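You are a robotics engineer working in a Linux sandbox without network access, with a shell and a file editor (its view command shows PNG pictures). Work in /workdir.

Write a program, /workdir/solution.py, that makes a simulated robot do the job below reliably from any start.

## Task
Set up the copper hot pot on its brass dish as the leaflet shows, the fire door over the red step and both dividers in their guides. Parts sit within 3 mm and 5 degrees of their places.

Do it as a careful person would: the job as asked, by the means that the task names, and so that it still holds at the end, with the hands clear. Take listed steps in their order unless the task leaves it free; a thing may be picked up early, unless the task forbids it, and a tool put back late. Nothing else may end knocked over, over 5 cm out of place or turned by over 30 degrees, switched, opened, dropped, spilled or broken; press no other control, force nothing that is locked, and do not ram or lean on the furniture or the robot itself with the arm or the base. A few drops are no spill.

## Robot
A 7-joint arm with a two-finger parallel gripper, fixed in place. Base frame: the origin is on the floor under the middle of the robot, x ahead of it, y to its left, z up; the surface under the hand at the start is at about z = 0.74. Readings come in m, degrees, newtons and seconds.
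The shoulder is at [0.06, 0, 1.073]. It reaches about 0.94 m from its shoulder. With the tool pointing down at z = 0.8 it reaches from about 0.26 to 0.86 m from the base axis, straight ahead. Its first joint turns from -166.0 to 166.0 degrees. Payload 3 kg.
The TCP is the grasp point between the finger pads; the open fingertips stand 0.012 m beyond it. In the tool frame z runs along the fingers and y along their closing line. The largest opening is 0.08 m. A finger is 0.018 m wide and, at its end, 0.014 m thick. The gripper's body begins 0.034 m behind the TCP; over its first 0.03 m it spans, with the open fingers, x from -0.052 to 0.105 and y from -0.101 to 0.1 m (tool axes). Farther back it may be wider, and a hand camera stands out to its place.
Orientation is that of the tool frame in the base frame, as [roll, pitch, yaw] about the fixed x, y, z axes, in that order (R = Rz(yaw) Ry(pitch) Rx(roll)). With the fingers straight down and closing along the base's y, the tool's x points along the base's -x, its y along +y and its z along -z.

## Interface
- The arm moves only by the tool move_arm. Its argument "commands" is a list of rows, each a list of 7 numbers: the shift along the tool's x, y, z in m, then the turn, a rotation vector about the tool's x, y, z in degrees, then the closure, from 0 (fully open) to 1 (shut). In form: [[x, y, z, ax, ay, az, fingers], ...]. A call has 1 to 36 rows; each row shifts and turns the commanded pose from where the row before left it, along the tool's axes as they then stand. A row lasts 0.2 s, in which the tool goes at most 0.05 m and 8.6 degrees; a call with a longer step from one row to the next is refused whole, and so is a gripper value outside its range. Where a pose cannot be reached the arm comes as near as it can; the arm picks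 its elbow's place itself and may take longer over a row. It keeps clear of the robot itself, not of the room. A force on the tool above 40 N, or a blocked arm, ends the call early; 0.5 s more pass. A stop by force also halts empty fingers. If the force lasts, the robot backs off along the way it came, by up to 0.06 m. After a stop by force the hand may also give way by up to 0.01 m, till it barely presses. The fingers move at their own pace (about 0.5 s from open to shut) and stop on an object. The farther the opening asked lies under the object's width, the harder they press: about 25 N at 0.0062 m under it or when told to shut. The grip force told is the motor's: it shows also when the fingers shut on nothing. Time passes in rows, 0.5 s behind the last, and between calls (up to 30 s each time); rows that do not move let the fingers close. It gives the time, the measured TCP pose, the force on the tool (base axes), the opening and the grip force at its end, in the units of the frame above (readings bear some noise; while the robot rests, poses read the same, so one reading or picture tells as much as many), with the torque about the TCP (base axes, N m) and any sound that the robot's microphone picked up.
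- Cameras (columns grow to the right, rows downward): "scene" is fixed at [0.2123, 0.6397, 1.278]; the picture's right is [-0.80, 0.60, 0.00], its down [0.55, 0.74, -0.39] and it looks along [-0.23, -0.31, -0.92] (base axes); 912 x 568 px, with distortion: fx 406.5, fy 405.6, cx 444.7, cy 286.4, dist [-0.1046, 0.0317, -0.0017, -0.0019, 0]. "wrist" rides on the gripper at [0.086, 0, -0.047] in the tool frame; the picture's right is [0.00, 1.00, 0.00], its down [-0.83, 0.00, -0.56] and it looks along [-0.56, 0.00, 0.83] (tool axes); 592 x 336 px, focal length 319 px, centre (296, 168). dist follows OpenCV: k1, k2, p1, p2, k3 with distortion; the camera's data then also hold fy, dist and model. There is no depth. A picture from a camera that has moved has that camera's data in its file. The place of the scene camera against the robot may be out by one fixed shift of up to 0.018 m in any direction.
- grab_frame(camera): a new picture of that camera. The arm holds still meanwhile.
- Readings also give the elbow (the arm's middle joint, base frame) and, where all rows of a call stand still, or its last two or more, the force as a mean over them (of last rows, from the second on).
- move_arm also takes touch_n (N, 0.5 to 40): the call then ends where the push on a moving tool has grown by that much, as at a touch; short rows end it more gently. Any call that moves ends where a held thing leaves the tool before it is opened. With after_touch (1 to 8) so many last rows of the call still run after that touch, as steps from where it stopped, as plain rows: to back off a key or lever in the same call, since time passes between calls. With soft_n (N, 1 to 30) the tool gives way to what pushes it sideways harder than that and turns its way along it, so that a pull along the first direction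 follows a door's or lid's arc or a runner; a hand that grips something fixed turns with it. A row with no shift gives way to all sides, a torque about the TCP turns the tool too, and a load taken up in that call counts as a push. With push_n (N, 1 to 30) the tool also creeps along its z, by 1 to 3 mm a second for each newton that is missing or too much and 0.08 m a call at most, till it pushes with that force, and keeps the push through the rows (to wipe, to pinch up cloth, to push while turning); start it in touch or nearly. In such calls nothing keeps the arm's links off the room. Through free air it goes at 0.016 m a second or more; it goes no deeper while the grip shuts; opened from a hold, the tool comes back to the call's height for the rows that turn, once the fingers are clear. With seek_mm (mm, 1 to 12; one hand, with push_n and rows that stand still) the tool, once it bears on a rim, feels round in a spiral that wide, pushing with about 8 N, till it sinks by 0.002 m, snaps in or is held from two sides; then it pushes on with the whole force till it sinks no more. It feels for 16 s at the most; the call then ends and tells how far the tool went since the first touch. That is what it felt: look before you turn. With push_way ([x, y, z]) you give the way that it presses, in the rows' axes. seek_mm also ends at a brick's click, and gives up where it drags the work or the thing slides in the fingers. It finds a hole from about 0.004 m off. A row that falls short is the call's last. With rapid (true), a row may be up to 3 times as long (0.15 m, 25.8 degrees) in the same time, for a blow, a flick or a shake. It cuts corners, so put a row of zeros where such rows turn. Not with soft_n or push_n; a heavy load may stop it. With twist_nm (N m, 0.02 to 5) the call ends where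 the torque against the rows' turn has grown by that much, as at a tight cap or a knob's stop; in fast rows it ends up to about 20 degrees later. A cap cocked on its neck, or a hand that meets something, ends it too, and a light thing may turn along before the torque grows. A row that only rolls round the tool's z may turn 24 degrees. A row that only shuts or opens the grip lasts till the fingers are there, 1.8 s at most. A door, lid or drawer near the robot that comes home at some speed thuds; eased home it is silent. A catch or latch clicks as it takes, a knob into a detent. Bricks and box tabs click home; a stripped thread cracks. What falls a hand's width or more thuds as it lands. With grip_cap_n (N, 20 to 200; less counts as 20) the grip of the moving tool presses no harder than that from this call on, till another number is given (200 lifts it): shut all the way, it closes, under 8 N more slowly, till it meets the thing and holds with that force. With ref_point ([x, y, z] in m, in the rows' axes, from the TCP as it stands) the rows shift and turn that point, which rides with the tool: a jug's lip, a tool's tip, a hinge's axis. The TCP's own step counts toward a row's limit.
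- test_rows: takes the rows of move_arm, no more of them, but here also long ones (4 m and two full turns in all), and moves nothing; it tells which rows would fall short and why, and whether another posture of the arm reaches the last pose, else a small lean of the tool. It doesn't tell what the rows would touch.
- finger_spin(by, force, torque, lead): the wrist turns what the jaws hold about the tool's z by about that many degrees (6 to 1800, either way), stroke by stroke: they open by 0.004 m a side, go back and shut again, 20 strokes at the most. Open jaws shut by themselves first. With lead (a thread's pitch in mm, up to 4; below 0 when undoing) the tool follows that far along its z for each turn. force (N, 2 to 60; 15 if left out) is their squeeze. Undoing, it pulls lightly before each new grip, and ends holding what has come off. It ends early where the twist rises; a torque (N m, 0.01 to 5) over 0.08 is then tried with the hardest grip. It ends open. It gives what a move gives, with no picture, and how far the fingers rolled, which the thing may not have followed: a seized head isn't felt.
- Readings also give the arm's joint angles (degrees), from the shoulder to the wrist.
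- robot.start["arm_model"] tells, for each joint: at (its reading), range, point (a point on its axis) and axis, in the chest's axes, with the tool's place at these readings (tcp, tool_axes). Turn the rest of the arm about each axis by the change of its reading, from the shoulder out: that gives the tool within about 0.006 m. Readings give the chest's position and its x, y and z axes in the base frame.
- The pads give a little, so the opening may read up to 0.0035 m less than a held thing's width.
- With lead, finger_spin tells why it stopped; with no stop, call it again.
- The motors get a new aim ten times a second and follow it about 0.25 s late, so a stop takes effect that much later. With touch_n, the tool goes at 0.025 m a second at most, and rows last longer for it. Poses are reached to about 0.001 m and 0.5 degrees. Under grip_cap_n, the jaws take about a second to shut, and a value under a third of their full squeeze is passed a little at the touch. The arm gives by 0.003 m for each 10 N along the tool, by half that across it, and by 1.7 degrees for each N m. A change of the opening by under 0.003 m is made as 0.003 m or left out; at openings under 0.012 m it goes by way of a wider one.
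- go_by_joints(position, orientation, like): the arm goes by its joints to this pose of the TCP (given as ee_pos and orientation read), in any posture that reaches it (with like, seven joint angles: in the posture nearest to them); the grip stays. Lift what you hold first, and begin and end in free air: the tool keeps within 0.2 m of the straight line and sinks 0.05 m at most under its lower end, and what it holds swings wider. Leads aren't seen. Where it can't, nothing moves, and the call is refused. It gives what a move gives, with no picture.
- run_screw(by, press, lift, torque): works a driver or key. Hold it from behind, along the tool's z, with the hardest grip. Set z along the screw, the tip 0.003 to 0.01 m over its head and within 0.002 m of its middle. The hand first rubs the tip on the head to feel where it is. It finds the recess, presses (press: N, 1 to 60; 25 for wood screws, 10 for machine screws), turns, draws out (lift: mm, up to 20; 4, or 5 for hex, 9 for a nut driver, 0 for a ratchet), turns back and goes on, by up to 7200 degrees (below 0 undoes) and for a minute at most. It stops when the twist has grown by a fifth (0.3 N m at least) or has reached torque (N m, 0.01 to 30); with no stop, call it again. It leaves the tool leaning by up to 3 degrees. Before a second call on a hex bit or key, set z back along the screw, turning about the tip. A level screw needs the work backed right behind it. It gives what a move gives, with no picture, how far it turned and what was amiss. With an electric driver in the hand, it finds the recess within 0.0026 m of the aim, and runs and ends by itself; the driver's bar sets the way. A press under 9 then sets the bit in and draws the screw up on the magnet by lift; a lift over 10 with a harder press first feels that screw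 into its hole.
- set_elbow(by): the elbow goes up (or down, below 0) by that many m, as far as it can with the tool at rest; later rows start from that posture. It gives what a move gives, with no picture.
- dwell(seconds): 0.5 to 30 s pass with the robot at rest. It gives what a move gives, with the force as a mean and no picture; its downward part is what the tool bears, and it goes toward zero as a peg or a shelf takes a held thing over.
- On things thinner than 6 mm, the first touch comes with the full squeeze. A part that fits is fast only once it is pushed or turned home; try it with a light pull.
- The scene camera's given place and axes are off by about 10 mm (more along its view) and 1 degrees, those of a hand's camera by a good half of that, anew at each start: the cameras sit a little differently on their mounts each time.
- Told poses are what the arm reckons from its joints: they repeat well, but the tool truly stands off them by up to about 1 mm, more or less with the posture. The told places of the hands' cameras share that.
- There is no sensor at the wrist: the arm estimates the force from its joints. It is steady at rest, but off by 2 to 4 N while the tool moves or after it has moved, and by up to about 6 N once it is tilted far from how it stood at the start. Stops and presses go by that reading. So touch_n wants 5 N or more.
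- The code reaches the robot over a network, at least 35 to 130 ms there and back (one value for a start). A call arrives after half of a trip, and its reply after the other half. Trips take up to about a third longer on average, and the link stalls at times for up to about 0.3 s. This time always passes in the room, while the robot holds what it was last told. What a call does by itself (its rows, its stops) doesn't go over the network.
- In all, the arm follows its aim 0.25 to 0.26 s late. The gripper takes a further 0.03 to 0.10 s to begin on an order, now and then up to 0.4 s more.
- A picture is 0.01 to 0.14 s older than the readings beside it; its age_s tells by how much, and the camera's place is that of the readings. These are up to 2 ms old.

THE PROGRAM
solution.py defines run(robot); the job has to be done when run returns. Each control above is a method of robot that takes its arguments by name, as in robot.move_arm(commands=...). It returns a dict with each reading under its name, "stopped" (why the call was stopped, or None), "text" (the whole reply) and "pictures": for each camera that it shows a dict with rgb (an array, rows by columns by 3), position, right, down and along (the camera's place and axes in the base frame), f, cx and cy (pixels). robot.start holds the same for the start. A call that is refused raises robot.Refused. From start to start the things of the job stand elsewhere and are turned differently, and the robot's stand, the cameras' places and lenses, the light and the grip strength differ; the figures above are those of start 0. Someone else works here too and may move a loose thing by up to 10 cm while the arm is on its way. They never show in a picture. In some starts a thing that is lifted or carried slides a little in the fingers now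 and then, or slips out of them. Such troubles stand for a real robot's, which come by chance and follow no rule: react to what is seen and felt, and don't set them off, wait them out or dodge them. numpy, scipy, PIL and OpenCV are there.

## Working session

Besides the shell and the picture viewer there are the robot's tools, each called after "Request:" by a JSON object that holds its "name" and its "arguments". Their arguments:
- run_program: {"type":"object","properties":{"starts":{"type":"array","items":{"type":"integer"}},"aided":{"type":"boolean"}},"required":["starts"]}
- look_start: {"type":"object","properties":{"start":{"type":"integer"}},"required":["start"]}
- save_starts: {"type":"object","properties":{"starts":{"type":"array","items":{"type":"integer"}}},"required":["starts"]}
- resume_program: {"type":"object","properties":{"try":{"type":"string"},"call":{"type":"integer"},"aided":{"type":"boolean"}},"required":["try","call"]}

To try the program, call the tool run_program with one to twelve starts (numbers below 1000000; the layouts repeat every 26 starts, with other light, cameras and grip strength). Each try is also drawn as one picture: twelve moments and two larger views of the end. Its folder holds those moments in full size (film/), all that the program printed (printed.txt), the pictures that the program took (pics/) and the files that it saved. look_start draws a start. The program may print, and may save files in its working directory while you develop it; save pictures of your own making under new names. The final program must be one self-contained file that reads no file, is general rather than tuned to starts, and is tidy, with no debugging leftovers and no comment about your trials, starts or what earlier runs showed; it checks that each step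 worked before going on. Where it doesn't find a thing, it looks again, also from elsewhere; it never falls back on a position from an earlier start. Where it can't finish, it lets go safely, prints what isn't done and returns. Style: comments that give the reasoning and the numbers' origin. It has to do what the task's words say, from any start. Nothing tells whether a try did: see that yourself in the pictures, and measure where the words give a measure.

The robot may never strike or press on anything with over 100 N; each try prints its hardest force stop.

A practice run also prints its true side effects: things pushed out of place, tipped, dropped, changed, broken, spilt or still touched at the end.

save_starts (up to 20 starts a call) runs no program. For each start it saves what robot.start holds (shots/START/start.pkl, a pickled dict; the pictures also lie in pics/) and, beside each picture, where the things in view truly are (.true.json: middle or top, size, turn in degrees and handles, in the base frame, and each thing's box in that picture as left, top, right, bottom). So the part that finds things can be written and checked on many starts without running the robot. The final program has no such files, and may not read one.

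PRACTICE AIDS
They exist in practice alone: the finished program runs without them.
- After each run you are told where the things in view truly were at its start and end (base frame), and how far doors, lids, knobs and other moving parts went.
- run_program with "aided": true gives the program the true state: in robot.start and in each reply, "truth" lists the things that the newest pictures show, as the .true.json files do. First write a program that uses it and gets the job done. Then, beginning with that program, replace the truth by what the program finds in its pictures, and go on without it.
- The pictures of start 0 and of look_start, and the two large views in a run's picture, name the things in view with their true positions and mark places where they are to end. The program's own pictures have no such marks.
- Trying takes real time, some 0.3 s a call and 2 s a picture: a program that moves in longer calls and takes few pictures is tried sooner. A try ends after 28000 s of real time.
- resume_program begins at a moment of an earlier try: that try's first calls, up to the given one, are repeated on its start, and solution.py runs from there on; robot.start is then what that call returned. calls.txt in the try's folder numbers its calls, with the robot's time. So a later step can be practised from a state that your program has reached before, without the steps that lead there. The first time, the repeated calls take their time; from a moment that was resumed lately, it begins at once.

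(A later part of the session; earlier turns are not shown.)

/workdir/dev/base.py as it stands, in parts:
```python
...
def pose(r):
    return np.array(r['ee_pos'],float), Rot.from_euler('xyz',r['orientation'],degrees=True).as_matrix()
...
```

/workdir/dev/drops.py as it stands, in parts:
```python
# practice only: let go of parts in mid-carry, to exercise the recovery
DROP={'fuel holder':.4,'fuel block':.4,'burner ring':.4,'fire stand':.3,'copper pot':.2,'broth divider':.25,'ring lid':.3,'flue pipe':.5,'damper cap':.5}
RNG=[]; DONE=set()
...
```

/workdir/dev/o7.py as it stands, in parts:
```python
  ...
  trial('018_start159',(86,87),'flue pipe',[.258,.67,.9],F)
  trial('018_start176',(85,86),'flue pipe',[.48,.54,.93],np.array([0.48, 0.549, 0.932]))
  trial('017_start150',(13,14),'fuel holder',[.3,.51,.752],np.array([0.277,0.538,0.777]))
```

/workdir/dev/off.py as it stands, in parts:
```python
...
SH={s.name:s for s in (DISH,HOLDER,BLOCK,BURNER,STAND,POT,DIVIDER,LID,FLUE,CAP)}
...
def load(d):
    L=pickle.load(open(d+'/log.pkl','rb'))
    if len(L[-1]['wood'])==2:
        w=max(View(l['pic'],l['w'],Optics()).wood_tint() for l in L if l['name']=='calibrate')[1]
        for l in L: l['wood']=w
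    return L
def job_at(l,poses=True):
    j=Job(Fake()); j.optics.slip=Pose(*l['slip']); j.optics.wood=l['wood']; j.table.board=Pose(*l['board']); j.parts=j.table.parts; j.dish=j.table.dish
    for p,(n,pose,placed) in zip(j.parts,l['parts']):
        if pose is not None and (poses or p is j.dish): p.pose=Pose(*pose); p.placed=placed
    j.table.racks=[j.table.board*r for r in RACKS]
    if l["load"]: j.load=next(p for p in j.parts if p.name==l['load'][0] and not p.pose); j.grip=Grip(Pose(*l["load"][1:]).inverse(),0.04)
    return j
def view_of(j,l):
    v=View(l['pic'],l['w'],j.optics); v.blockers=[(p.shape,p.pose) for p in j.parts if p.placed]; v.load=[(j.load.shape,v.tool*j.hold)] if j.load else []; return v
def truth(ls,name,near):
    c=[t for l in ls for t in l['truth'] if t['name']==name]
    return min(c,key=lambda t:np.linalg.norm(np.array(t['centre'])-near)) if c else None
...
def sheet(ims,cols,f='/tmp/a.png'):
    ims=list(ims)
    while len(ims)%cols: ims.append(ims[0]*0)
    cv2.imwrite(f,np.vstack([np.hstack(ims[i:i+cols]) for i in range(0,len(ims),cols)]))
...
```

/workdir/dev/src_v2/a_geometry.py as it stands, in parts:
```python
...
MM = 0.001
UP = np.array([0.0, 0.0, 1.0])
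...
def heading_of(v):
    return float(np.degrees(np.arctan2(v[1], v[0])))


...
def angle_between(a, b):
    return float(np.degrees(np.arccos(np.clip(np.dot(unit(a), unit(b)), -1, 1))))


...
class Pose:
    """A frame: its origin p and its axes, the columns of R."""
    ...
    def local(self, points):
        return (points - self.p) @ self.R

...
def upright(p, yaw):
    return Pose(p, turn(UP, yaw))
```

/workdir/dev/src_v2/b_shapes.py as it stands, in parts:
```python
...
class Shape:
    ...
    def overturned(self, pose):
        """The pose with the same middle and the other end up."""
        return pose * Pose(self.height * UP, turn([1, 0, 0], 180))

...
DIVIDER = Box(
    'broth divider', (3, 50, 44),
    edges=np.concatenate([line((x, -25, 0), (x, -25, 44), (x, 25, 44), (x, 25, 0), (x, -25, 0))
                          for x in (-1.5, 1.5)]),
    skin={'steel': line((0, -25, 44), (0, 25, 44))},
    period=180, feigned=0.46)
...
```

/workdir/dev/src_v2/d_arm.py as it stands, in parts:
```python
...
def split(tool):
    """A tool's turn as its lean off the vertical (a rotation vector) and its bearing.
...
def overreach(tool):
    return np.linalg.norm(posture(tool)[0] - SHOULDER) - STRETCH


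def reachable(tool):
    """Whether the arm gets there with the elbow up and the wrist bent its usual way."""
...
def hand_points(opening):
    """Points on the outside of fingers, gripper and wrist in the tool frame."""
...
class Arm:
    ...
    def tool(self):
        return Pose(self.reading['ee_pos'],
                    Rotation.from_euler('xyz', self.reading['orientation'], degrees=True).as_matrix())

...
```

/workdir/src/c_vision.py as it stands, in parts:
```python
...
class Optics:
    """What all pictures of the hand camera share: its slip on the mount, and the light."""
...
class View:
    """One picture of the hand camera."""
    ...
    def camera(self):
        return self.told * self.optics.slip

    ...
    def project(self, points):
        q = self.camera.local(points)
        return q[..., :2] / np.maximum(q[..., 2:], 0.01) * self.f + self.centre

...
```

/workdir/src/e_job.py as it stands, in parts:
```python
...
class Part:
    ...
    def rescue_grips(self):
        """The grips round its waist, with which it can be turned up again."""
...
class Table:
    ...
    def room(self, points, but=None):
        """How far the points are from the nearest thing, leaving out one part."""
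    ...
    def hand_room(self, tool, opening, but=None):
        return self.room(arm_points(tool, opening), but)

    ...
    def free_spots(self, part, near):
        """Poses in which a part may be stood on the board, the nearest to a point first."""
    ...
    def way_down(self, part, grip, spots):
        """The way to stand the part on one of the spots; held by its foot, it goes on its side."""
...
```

View /tmp/a.png

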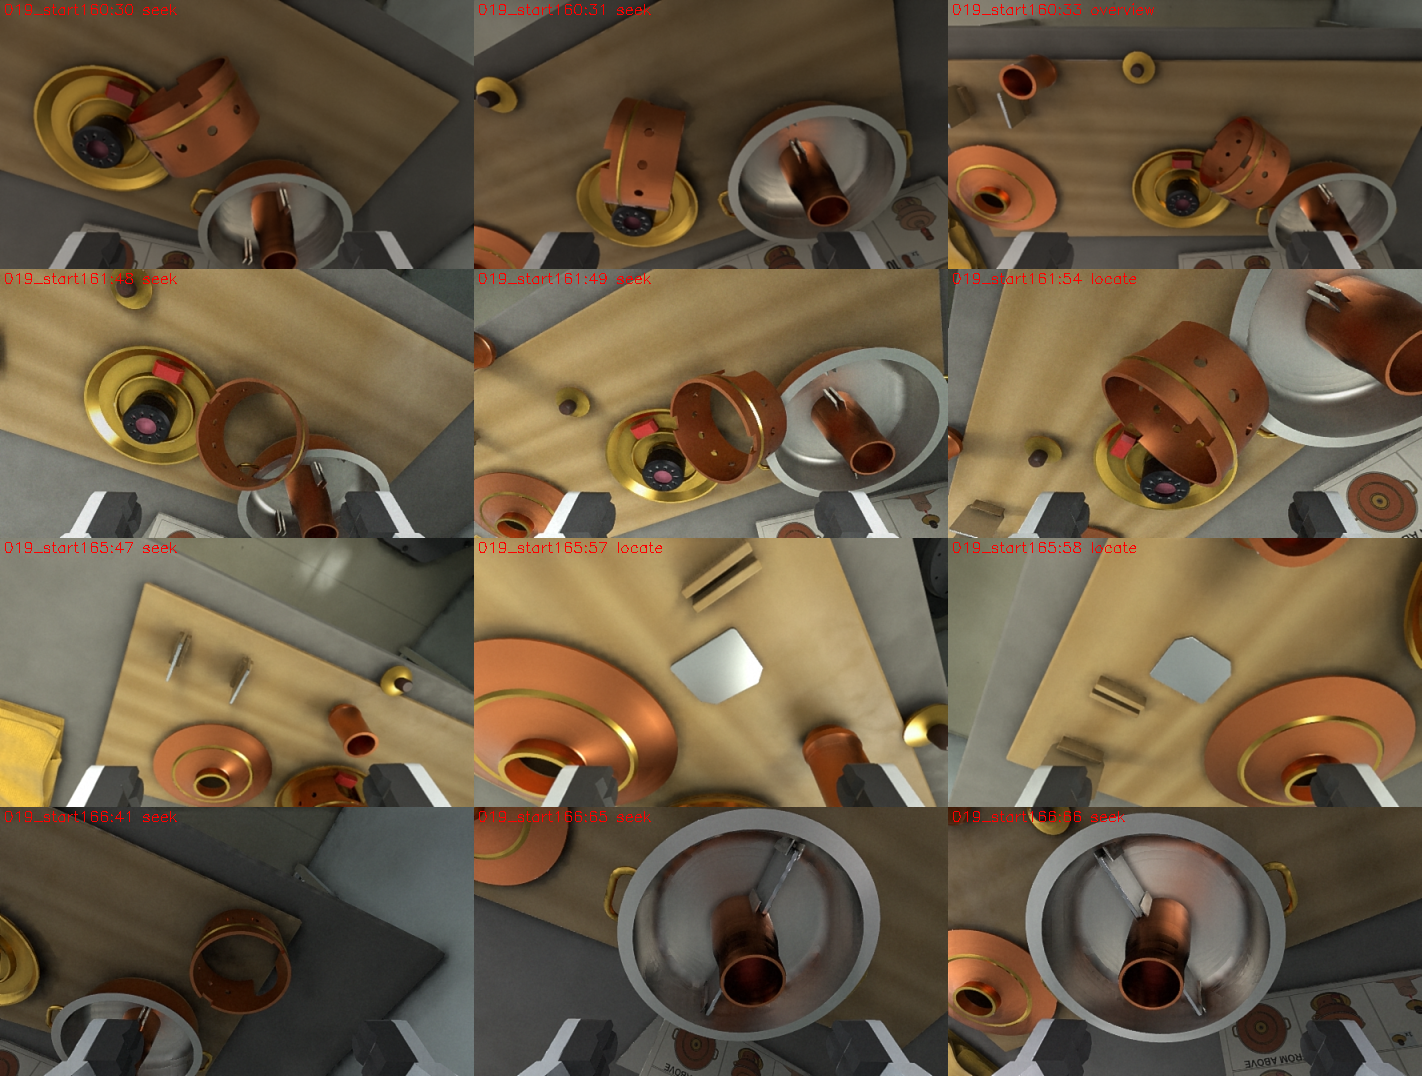

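```bash
cd /workdir && cat > dev/o8.py <<'EOF'
exec(open('/workdir/dev/off.py').read())
for d in sorted(glob.glob('/workdir/runs/'+sys.argv[1]+'_start*')):
    L=load(d); o=''
    for i,l in enumerate(L):
        if not l.get('load'): continue
        n=l['load'][0]; v=View(l['pic'],l['w'],Optics())
        t=truth([l],n,v.tool.p)
        if not t: continue
        dq=(np.array(t['centre'])-(v.tool*Pose(*l['load'][1:]))(SH[n].middle))*1000
        o+=' | %s %s %d°'%(n[-5:],np.round(dq).astype(int),t['tilt'])
    print(d[-12:],o)
EOF
python3 dev/o8.py 019
python3 - <<'EOF'
exec(open('/workdir/dev/off.py').read())
L=load('/workdir/runs/019_start165'); ims=[]
for i in (57,58,62,63,67,68):
    l=L[i]; j=job_at(l); v=view_of(j,l)
    t=truth([l],'broth divider',np.array([.442,.594,.753])); print(t)
    z=j.table.top+.003
    g=(np.arange(400)-200)*.0002
    X,Y=np.meshgrid(g+t['centre'][0],-g+t['centre'][1]); P=np.stack([X,Y,X*0+z],-1)
    u=v.project(P).astype(np.float32); im=cv2.remap(v.rgb[...,::-1].astype(np.uint8),u[...,0],u[...,1],cv2.INTER_CUBIC)
    for k in range(0,400,50): im[k,::4]=0; im[::4,k]=0
    ims.append(im)
sheet(ims,3)
EOF
```

```text
019_start160  | older [0 0 0] 1° | block [0 1 0] 0° |  ring [0 0 0] 0°
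019_start161  | older [-1 -1  1] 1° | block [ 0 -1  1] 0° |  ring [ 0 -1  2] 0°
019_start165  | older [-1  1  2] 1° | block [0 0 1] 180° |  ring [-1  0  2] 1° | stand [1 0 1] 1° | r pot [0 0 2] 1°
019_start166  | older [0 1 1] 1° | block [0 1 1] 0° |  ring [0 1 1] 0° | stand [1 1 0] 1° | r pot [0 1 0] 0° | vider [0 1 1] 1° | vider [ 1  2 -4] 1° | g lid [0 2 1] 0° |  pipe [0 2 1] 0° | r cap [0 1 0] 2°
{'name': 'broth divider', 'centre': [0.442, 0.594, 0.753], 'size': [0.003, 0.05, 0.044], 'yaw': -105.0, 'tilt': 90, 'foot_top_z': [0.752, 0.755]}
{'name': 'broth divider', 'centre': [0.442, 0.594, 0.753], 'size': [0.003, 0.05, 0.044], 'yaw': -105.0, 'tilt': 90, 'foot_top_z': [0.752, 0.755]}
{'name': 'broth divider', 'centre': [0.442, 0.594, 0.753], 'size': [0.003, 0.05, 0.044], 'yaw': -87.0, 'tilt': 90, 'foot_top_z': [0.752, 0.755]}
{'name': 'broth divider', 'centre': [0.442, 0.594, 0.753], 'size': [0.003, 0.05, 0.044], 'yaw': -87.0, 'tilt': 90, 'foot_top_z': [0.752, 0.755]}
{'name': 'broth divider', 'centre': [0.442, 0.594, 0.753], 'size': [0.003, 0.05, 0.044], 'yaw': -87.0, 'tilt': 90, 'foot_top_z': [0.752, 0.755]}
{'name': 'broth divider', 'centre': [0.442, 0.594, 0.753], 'size': [0.003, 0.05, 0.044], 'yaw': -87.0, 'tilt': 90, 'foot_top_z': [0.752, 0.755]}
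```

View /tmp/a.png

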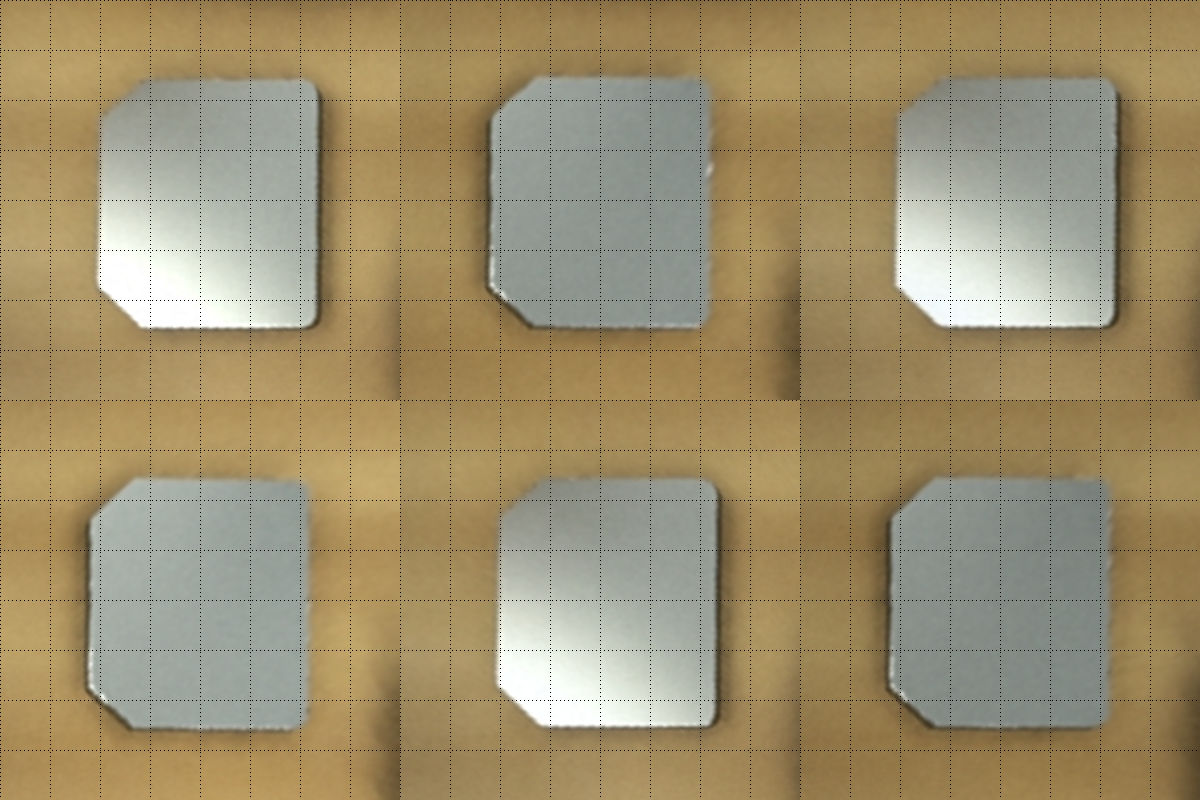

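```bash
cd /workdir && python3 - <<'EOF'
exec(open('/workdir/dev/off.py').read())
L=load('/workdir/runs/019_start165')
l=L[99] if len(L)>99 else L[-1]
j=job_at(L[64]); T=j.table; part=T.parts[6]; print(part.pose.p,part.pose.R, T.room(part.pose(DIVIDER.hull),part)*1000, T.top)
sp=T.free_spots(part,part.middle); print(len(sp))
for flip in (0,1):
  for g in part.rescue_grips():
    t=part.pose*g.tool
    if angle_between(t.axis,-UP)<60:
        pts=hand_points(g.opening)
        print(flip,'lean %.0f world %.0f bearing %.0f'%(angle_between(g.tool.axis,-UP),angle_between(t.axis,-UP),split(t)[1]),reachable(t),'over %.0f'%(overreach(t)*1000),'room %.1f'%(T.hand_room(t,g.opening,part)*1000),bool(T.way_down(part,g,sp)),[reachable(sp[0]*upright((0,0,0),a)*g.tool) for a in (0,180)],['%.0f'%(1000*T.hand_room(sp[0]*upright((0,0,0),a)*g.tool,g.opening,part)) for a in (0,180)])
  part.pose=DIVIDER.overturned(part.pose)
EOF
```

```text
[0.4 0.6 0.8] [[ 0.  0.  1.]
 [-0.  1. -0.]
 [-1. -0.  0.]] -2.0469737016526324e-13 0.7518061863766426
1
0 lean 70 world 20 bearing -57 True over -38 room 0.4 False [np.False_, np.False_] ['-40', '-40']
0 lean 65 world 25 bearing -57 True over -26 room 0.4 False [np.False_, np.False_] ['-31', '-31']
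0 lean 60 world 30 bearing -57 True over -14 room 0.4 False [np.False_, np.False_] ['-21', '-21']
0 lean 55 world 35 bearing -57 True over -2 room 0.4 False [np.False_, np.False_] ['-13', '-13']
0 lean 50 world 40 bearing -57 False over 10 room 0.4 False [np.False_, np.False_] ['-4', '-4']
0 lean 45 world 45 bearing -57 False over 23 room 0.4 False [np.False_, np.False_] ['-4', '-4']
0 lean 40 world 50 bearing -57 False over 35 room 0.4 False [np.False_, np.False_] ['-3', '2']
0 lean 35 world 55 bearing -57 False over 47 room -1.7 False [np.True_, np.False_] ['-2', '11']
0 lean 35 world 55 bearing 123 False over 47 room -29.8 True [np.True_, np.False_] ['17', '-1']
0 lean 40 world 50 bearing 123 False over 35 room -21.0 True [np.True_, np.False_] ['17', '-1']
0 lean 45 world 45 bearing 123 False over 23 room -11.9 True [np.True_, np.False_] ['9', '-1']
0 lean 50 world 40 bearing 123 False over 10 room -4.4 False [np.True_, np.False_] ['-1', '-1']
0 lean 55 world 35 bearing 123 True over -2 room -5.2 False [np.True_, np.False_] ['-1', '-0']
0 lean 60 world 30 bearing 123 True over -14 room 0.4 False [np.True_, np.False_] ['-1', '-4']
0 lean 65 world 25 bearing 123 True over -26 room 0.4 False [np.True_, np.False_] ['-0', '-3']
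0 lean 70 world 20 bearing 123 True over -38 room 0.4 False [np.True_, np.False_] ['-1', '-1']
1 lean 70 world 20 bearing 122 True over -113 room 0.3 False [np.False_, np.False_] ['-40', '-40']
1 lean 65 world 25 bearing 122 True over -116 room 0.3 False [np.False_, np.False_] ['-31', '-31']
1 lean 60 world 30 bearing 122 True over -117 room 0.3 False [np.False_, np.False_] ['-21', '-21']
1 lean 55 world 35 bearing 122 True over -117 room -0.5 False [np.False_, np.False_] ['-13', '-13']
1 lean 50 world 40 bearing 122 True over -118 room -1.3 False [np.False_, np.False_] ['-4', '-4']
1 lean 45 world 45 bearing 122 True over -117 room -1.0 False [np.False_, np.False_] ['-4', '-4']
1 lean 40 world 50 bearing 122 True over -117 room -0.8 False [np.False_, np.False_] ['-3', '2']
1 lean 35 world 55 bearing 122 True over -115 room -2.1 False [np.True_, np.False_] ['-2', '11']
1 lean 35 world 55 bearing -58 False over -115 room -30.3 True [np.True_, np.False_] ['17', '-1']
1 lean 40 world 50 bearing -58 False over -117 room -21.5 True [np.True_, np.False_] ['17', '-1']
1 lean 45 world 45 bearing -58 False over -117 room -12.4 True [np.True_, np.False_] ['9', '-1']
1 lean 50 world 40 bearing -58 False over -118 room -5.1 False [np.True_, np.False_] ['-1', '-1']
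1 lean 55 world 35 bearing -58 True over -117 room -5.8 False [np.True_, np.False_] ['-1', '-0']
1 lean 60 world 30 bearing -58 True over -117 room -0.2 False [np.True_, np.False_] ['-1', '-4']
1 lean 65 world 25 bearing -58 True over -116 room 0.0 False [np.True_, np.False_] ['-0', '-3']
1 lean 70 world 20 bearing -58 True over -113 room 0.0 False [np.True_, np.False_] ['-1', '-1']
```

```bash
cd /workdir && python3 - <<'EOF'
exec(open('/workdir/dev/off.py').read())
ims=[]
for d in ('018_start176','019_start166'):
    L=load('/workdir/runs/'+d)
    ids=[i for i,l in enumerate(L) if l['name']=='locate' and l['part']=='fire stand'][:2]
    j=job_at(L[ids[1]+1]); pose=j.table.parts[4].pose
    for i in ids:
        v=View(L[i]['pic'],L[i]['w'],j.optics); a0=heading_of(pose.local(v.camera.p))
        A,Z=np.meshgrid(np.radians(a0+np.linspace(-60,60,600)),np.arange(66,-4,-.2))
        P=pose(np.stack([55.3*np.cos(A),55.3*np.sin(A),Z],-1)*MM); u=v.project(P).astype(np.float32)
        im=cv2.remap(v.rgb[...,::-1].astype(np.uint8),u[...,0],u[...,1],cv2.INTER_CUBIC)
        for z in range(0,66,10): im[int((66-z)*5),::6]=255; cv2.putText(im,str(z),(2,int((66-z)*5)),0,.4,(255,255,255))
        ims.append(im)
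sheet(ims,2)
EOF
```

```text
(no output)
```

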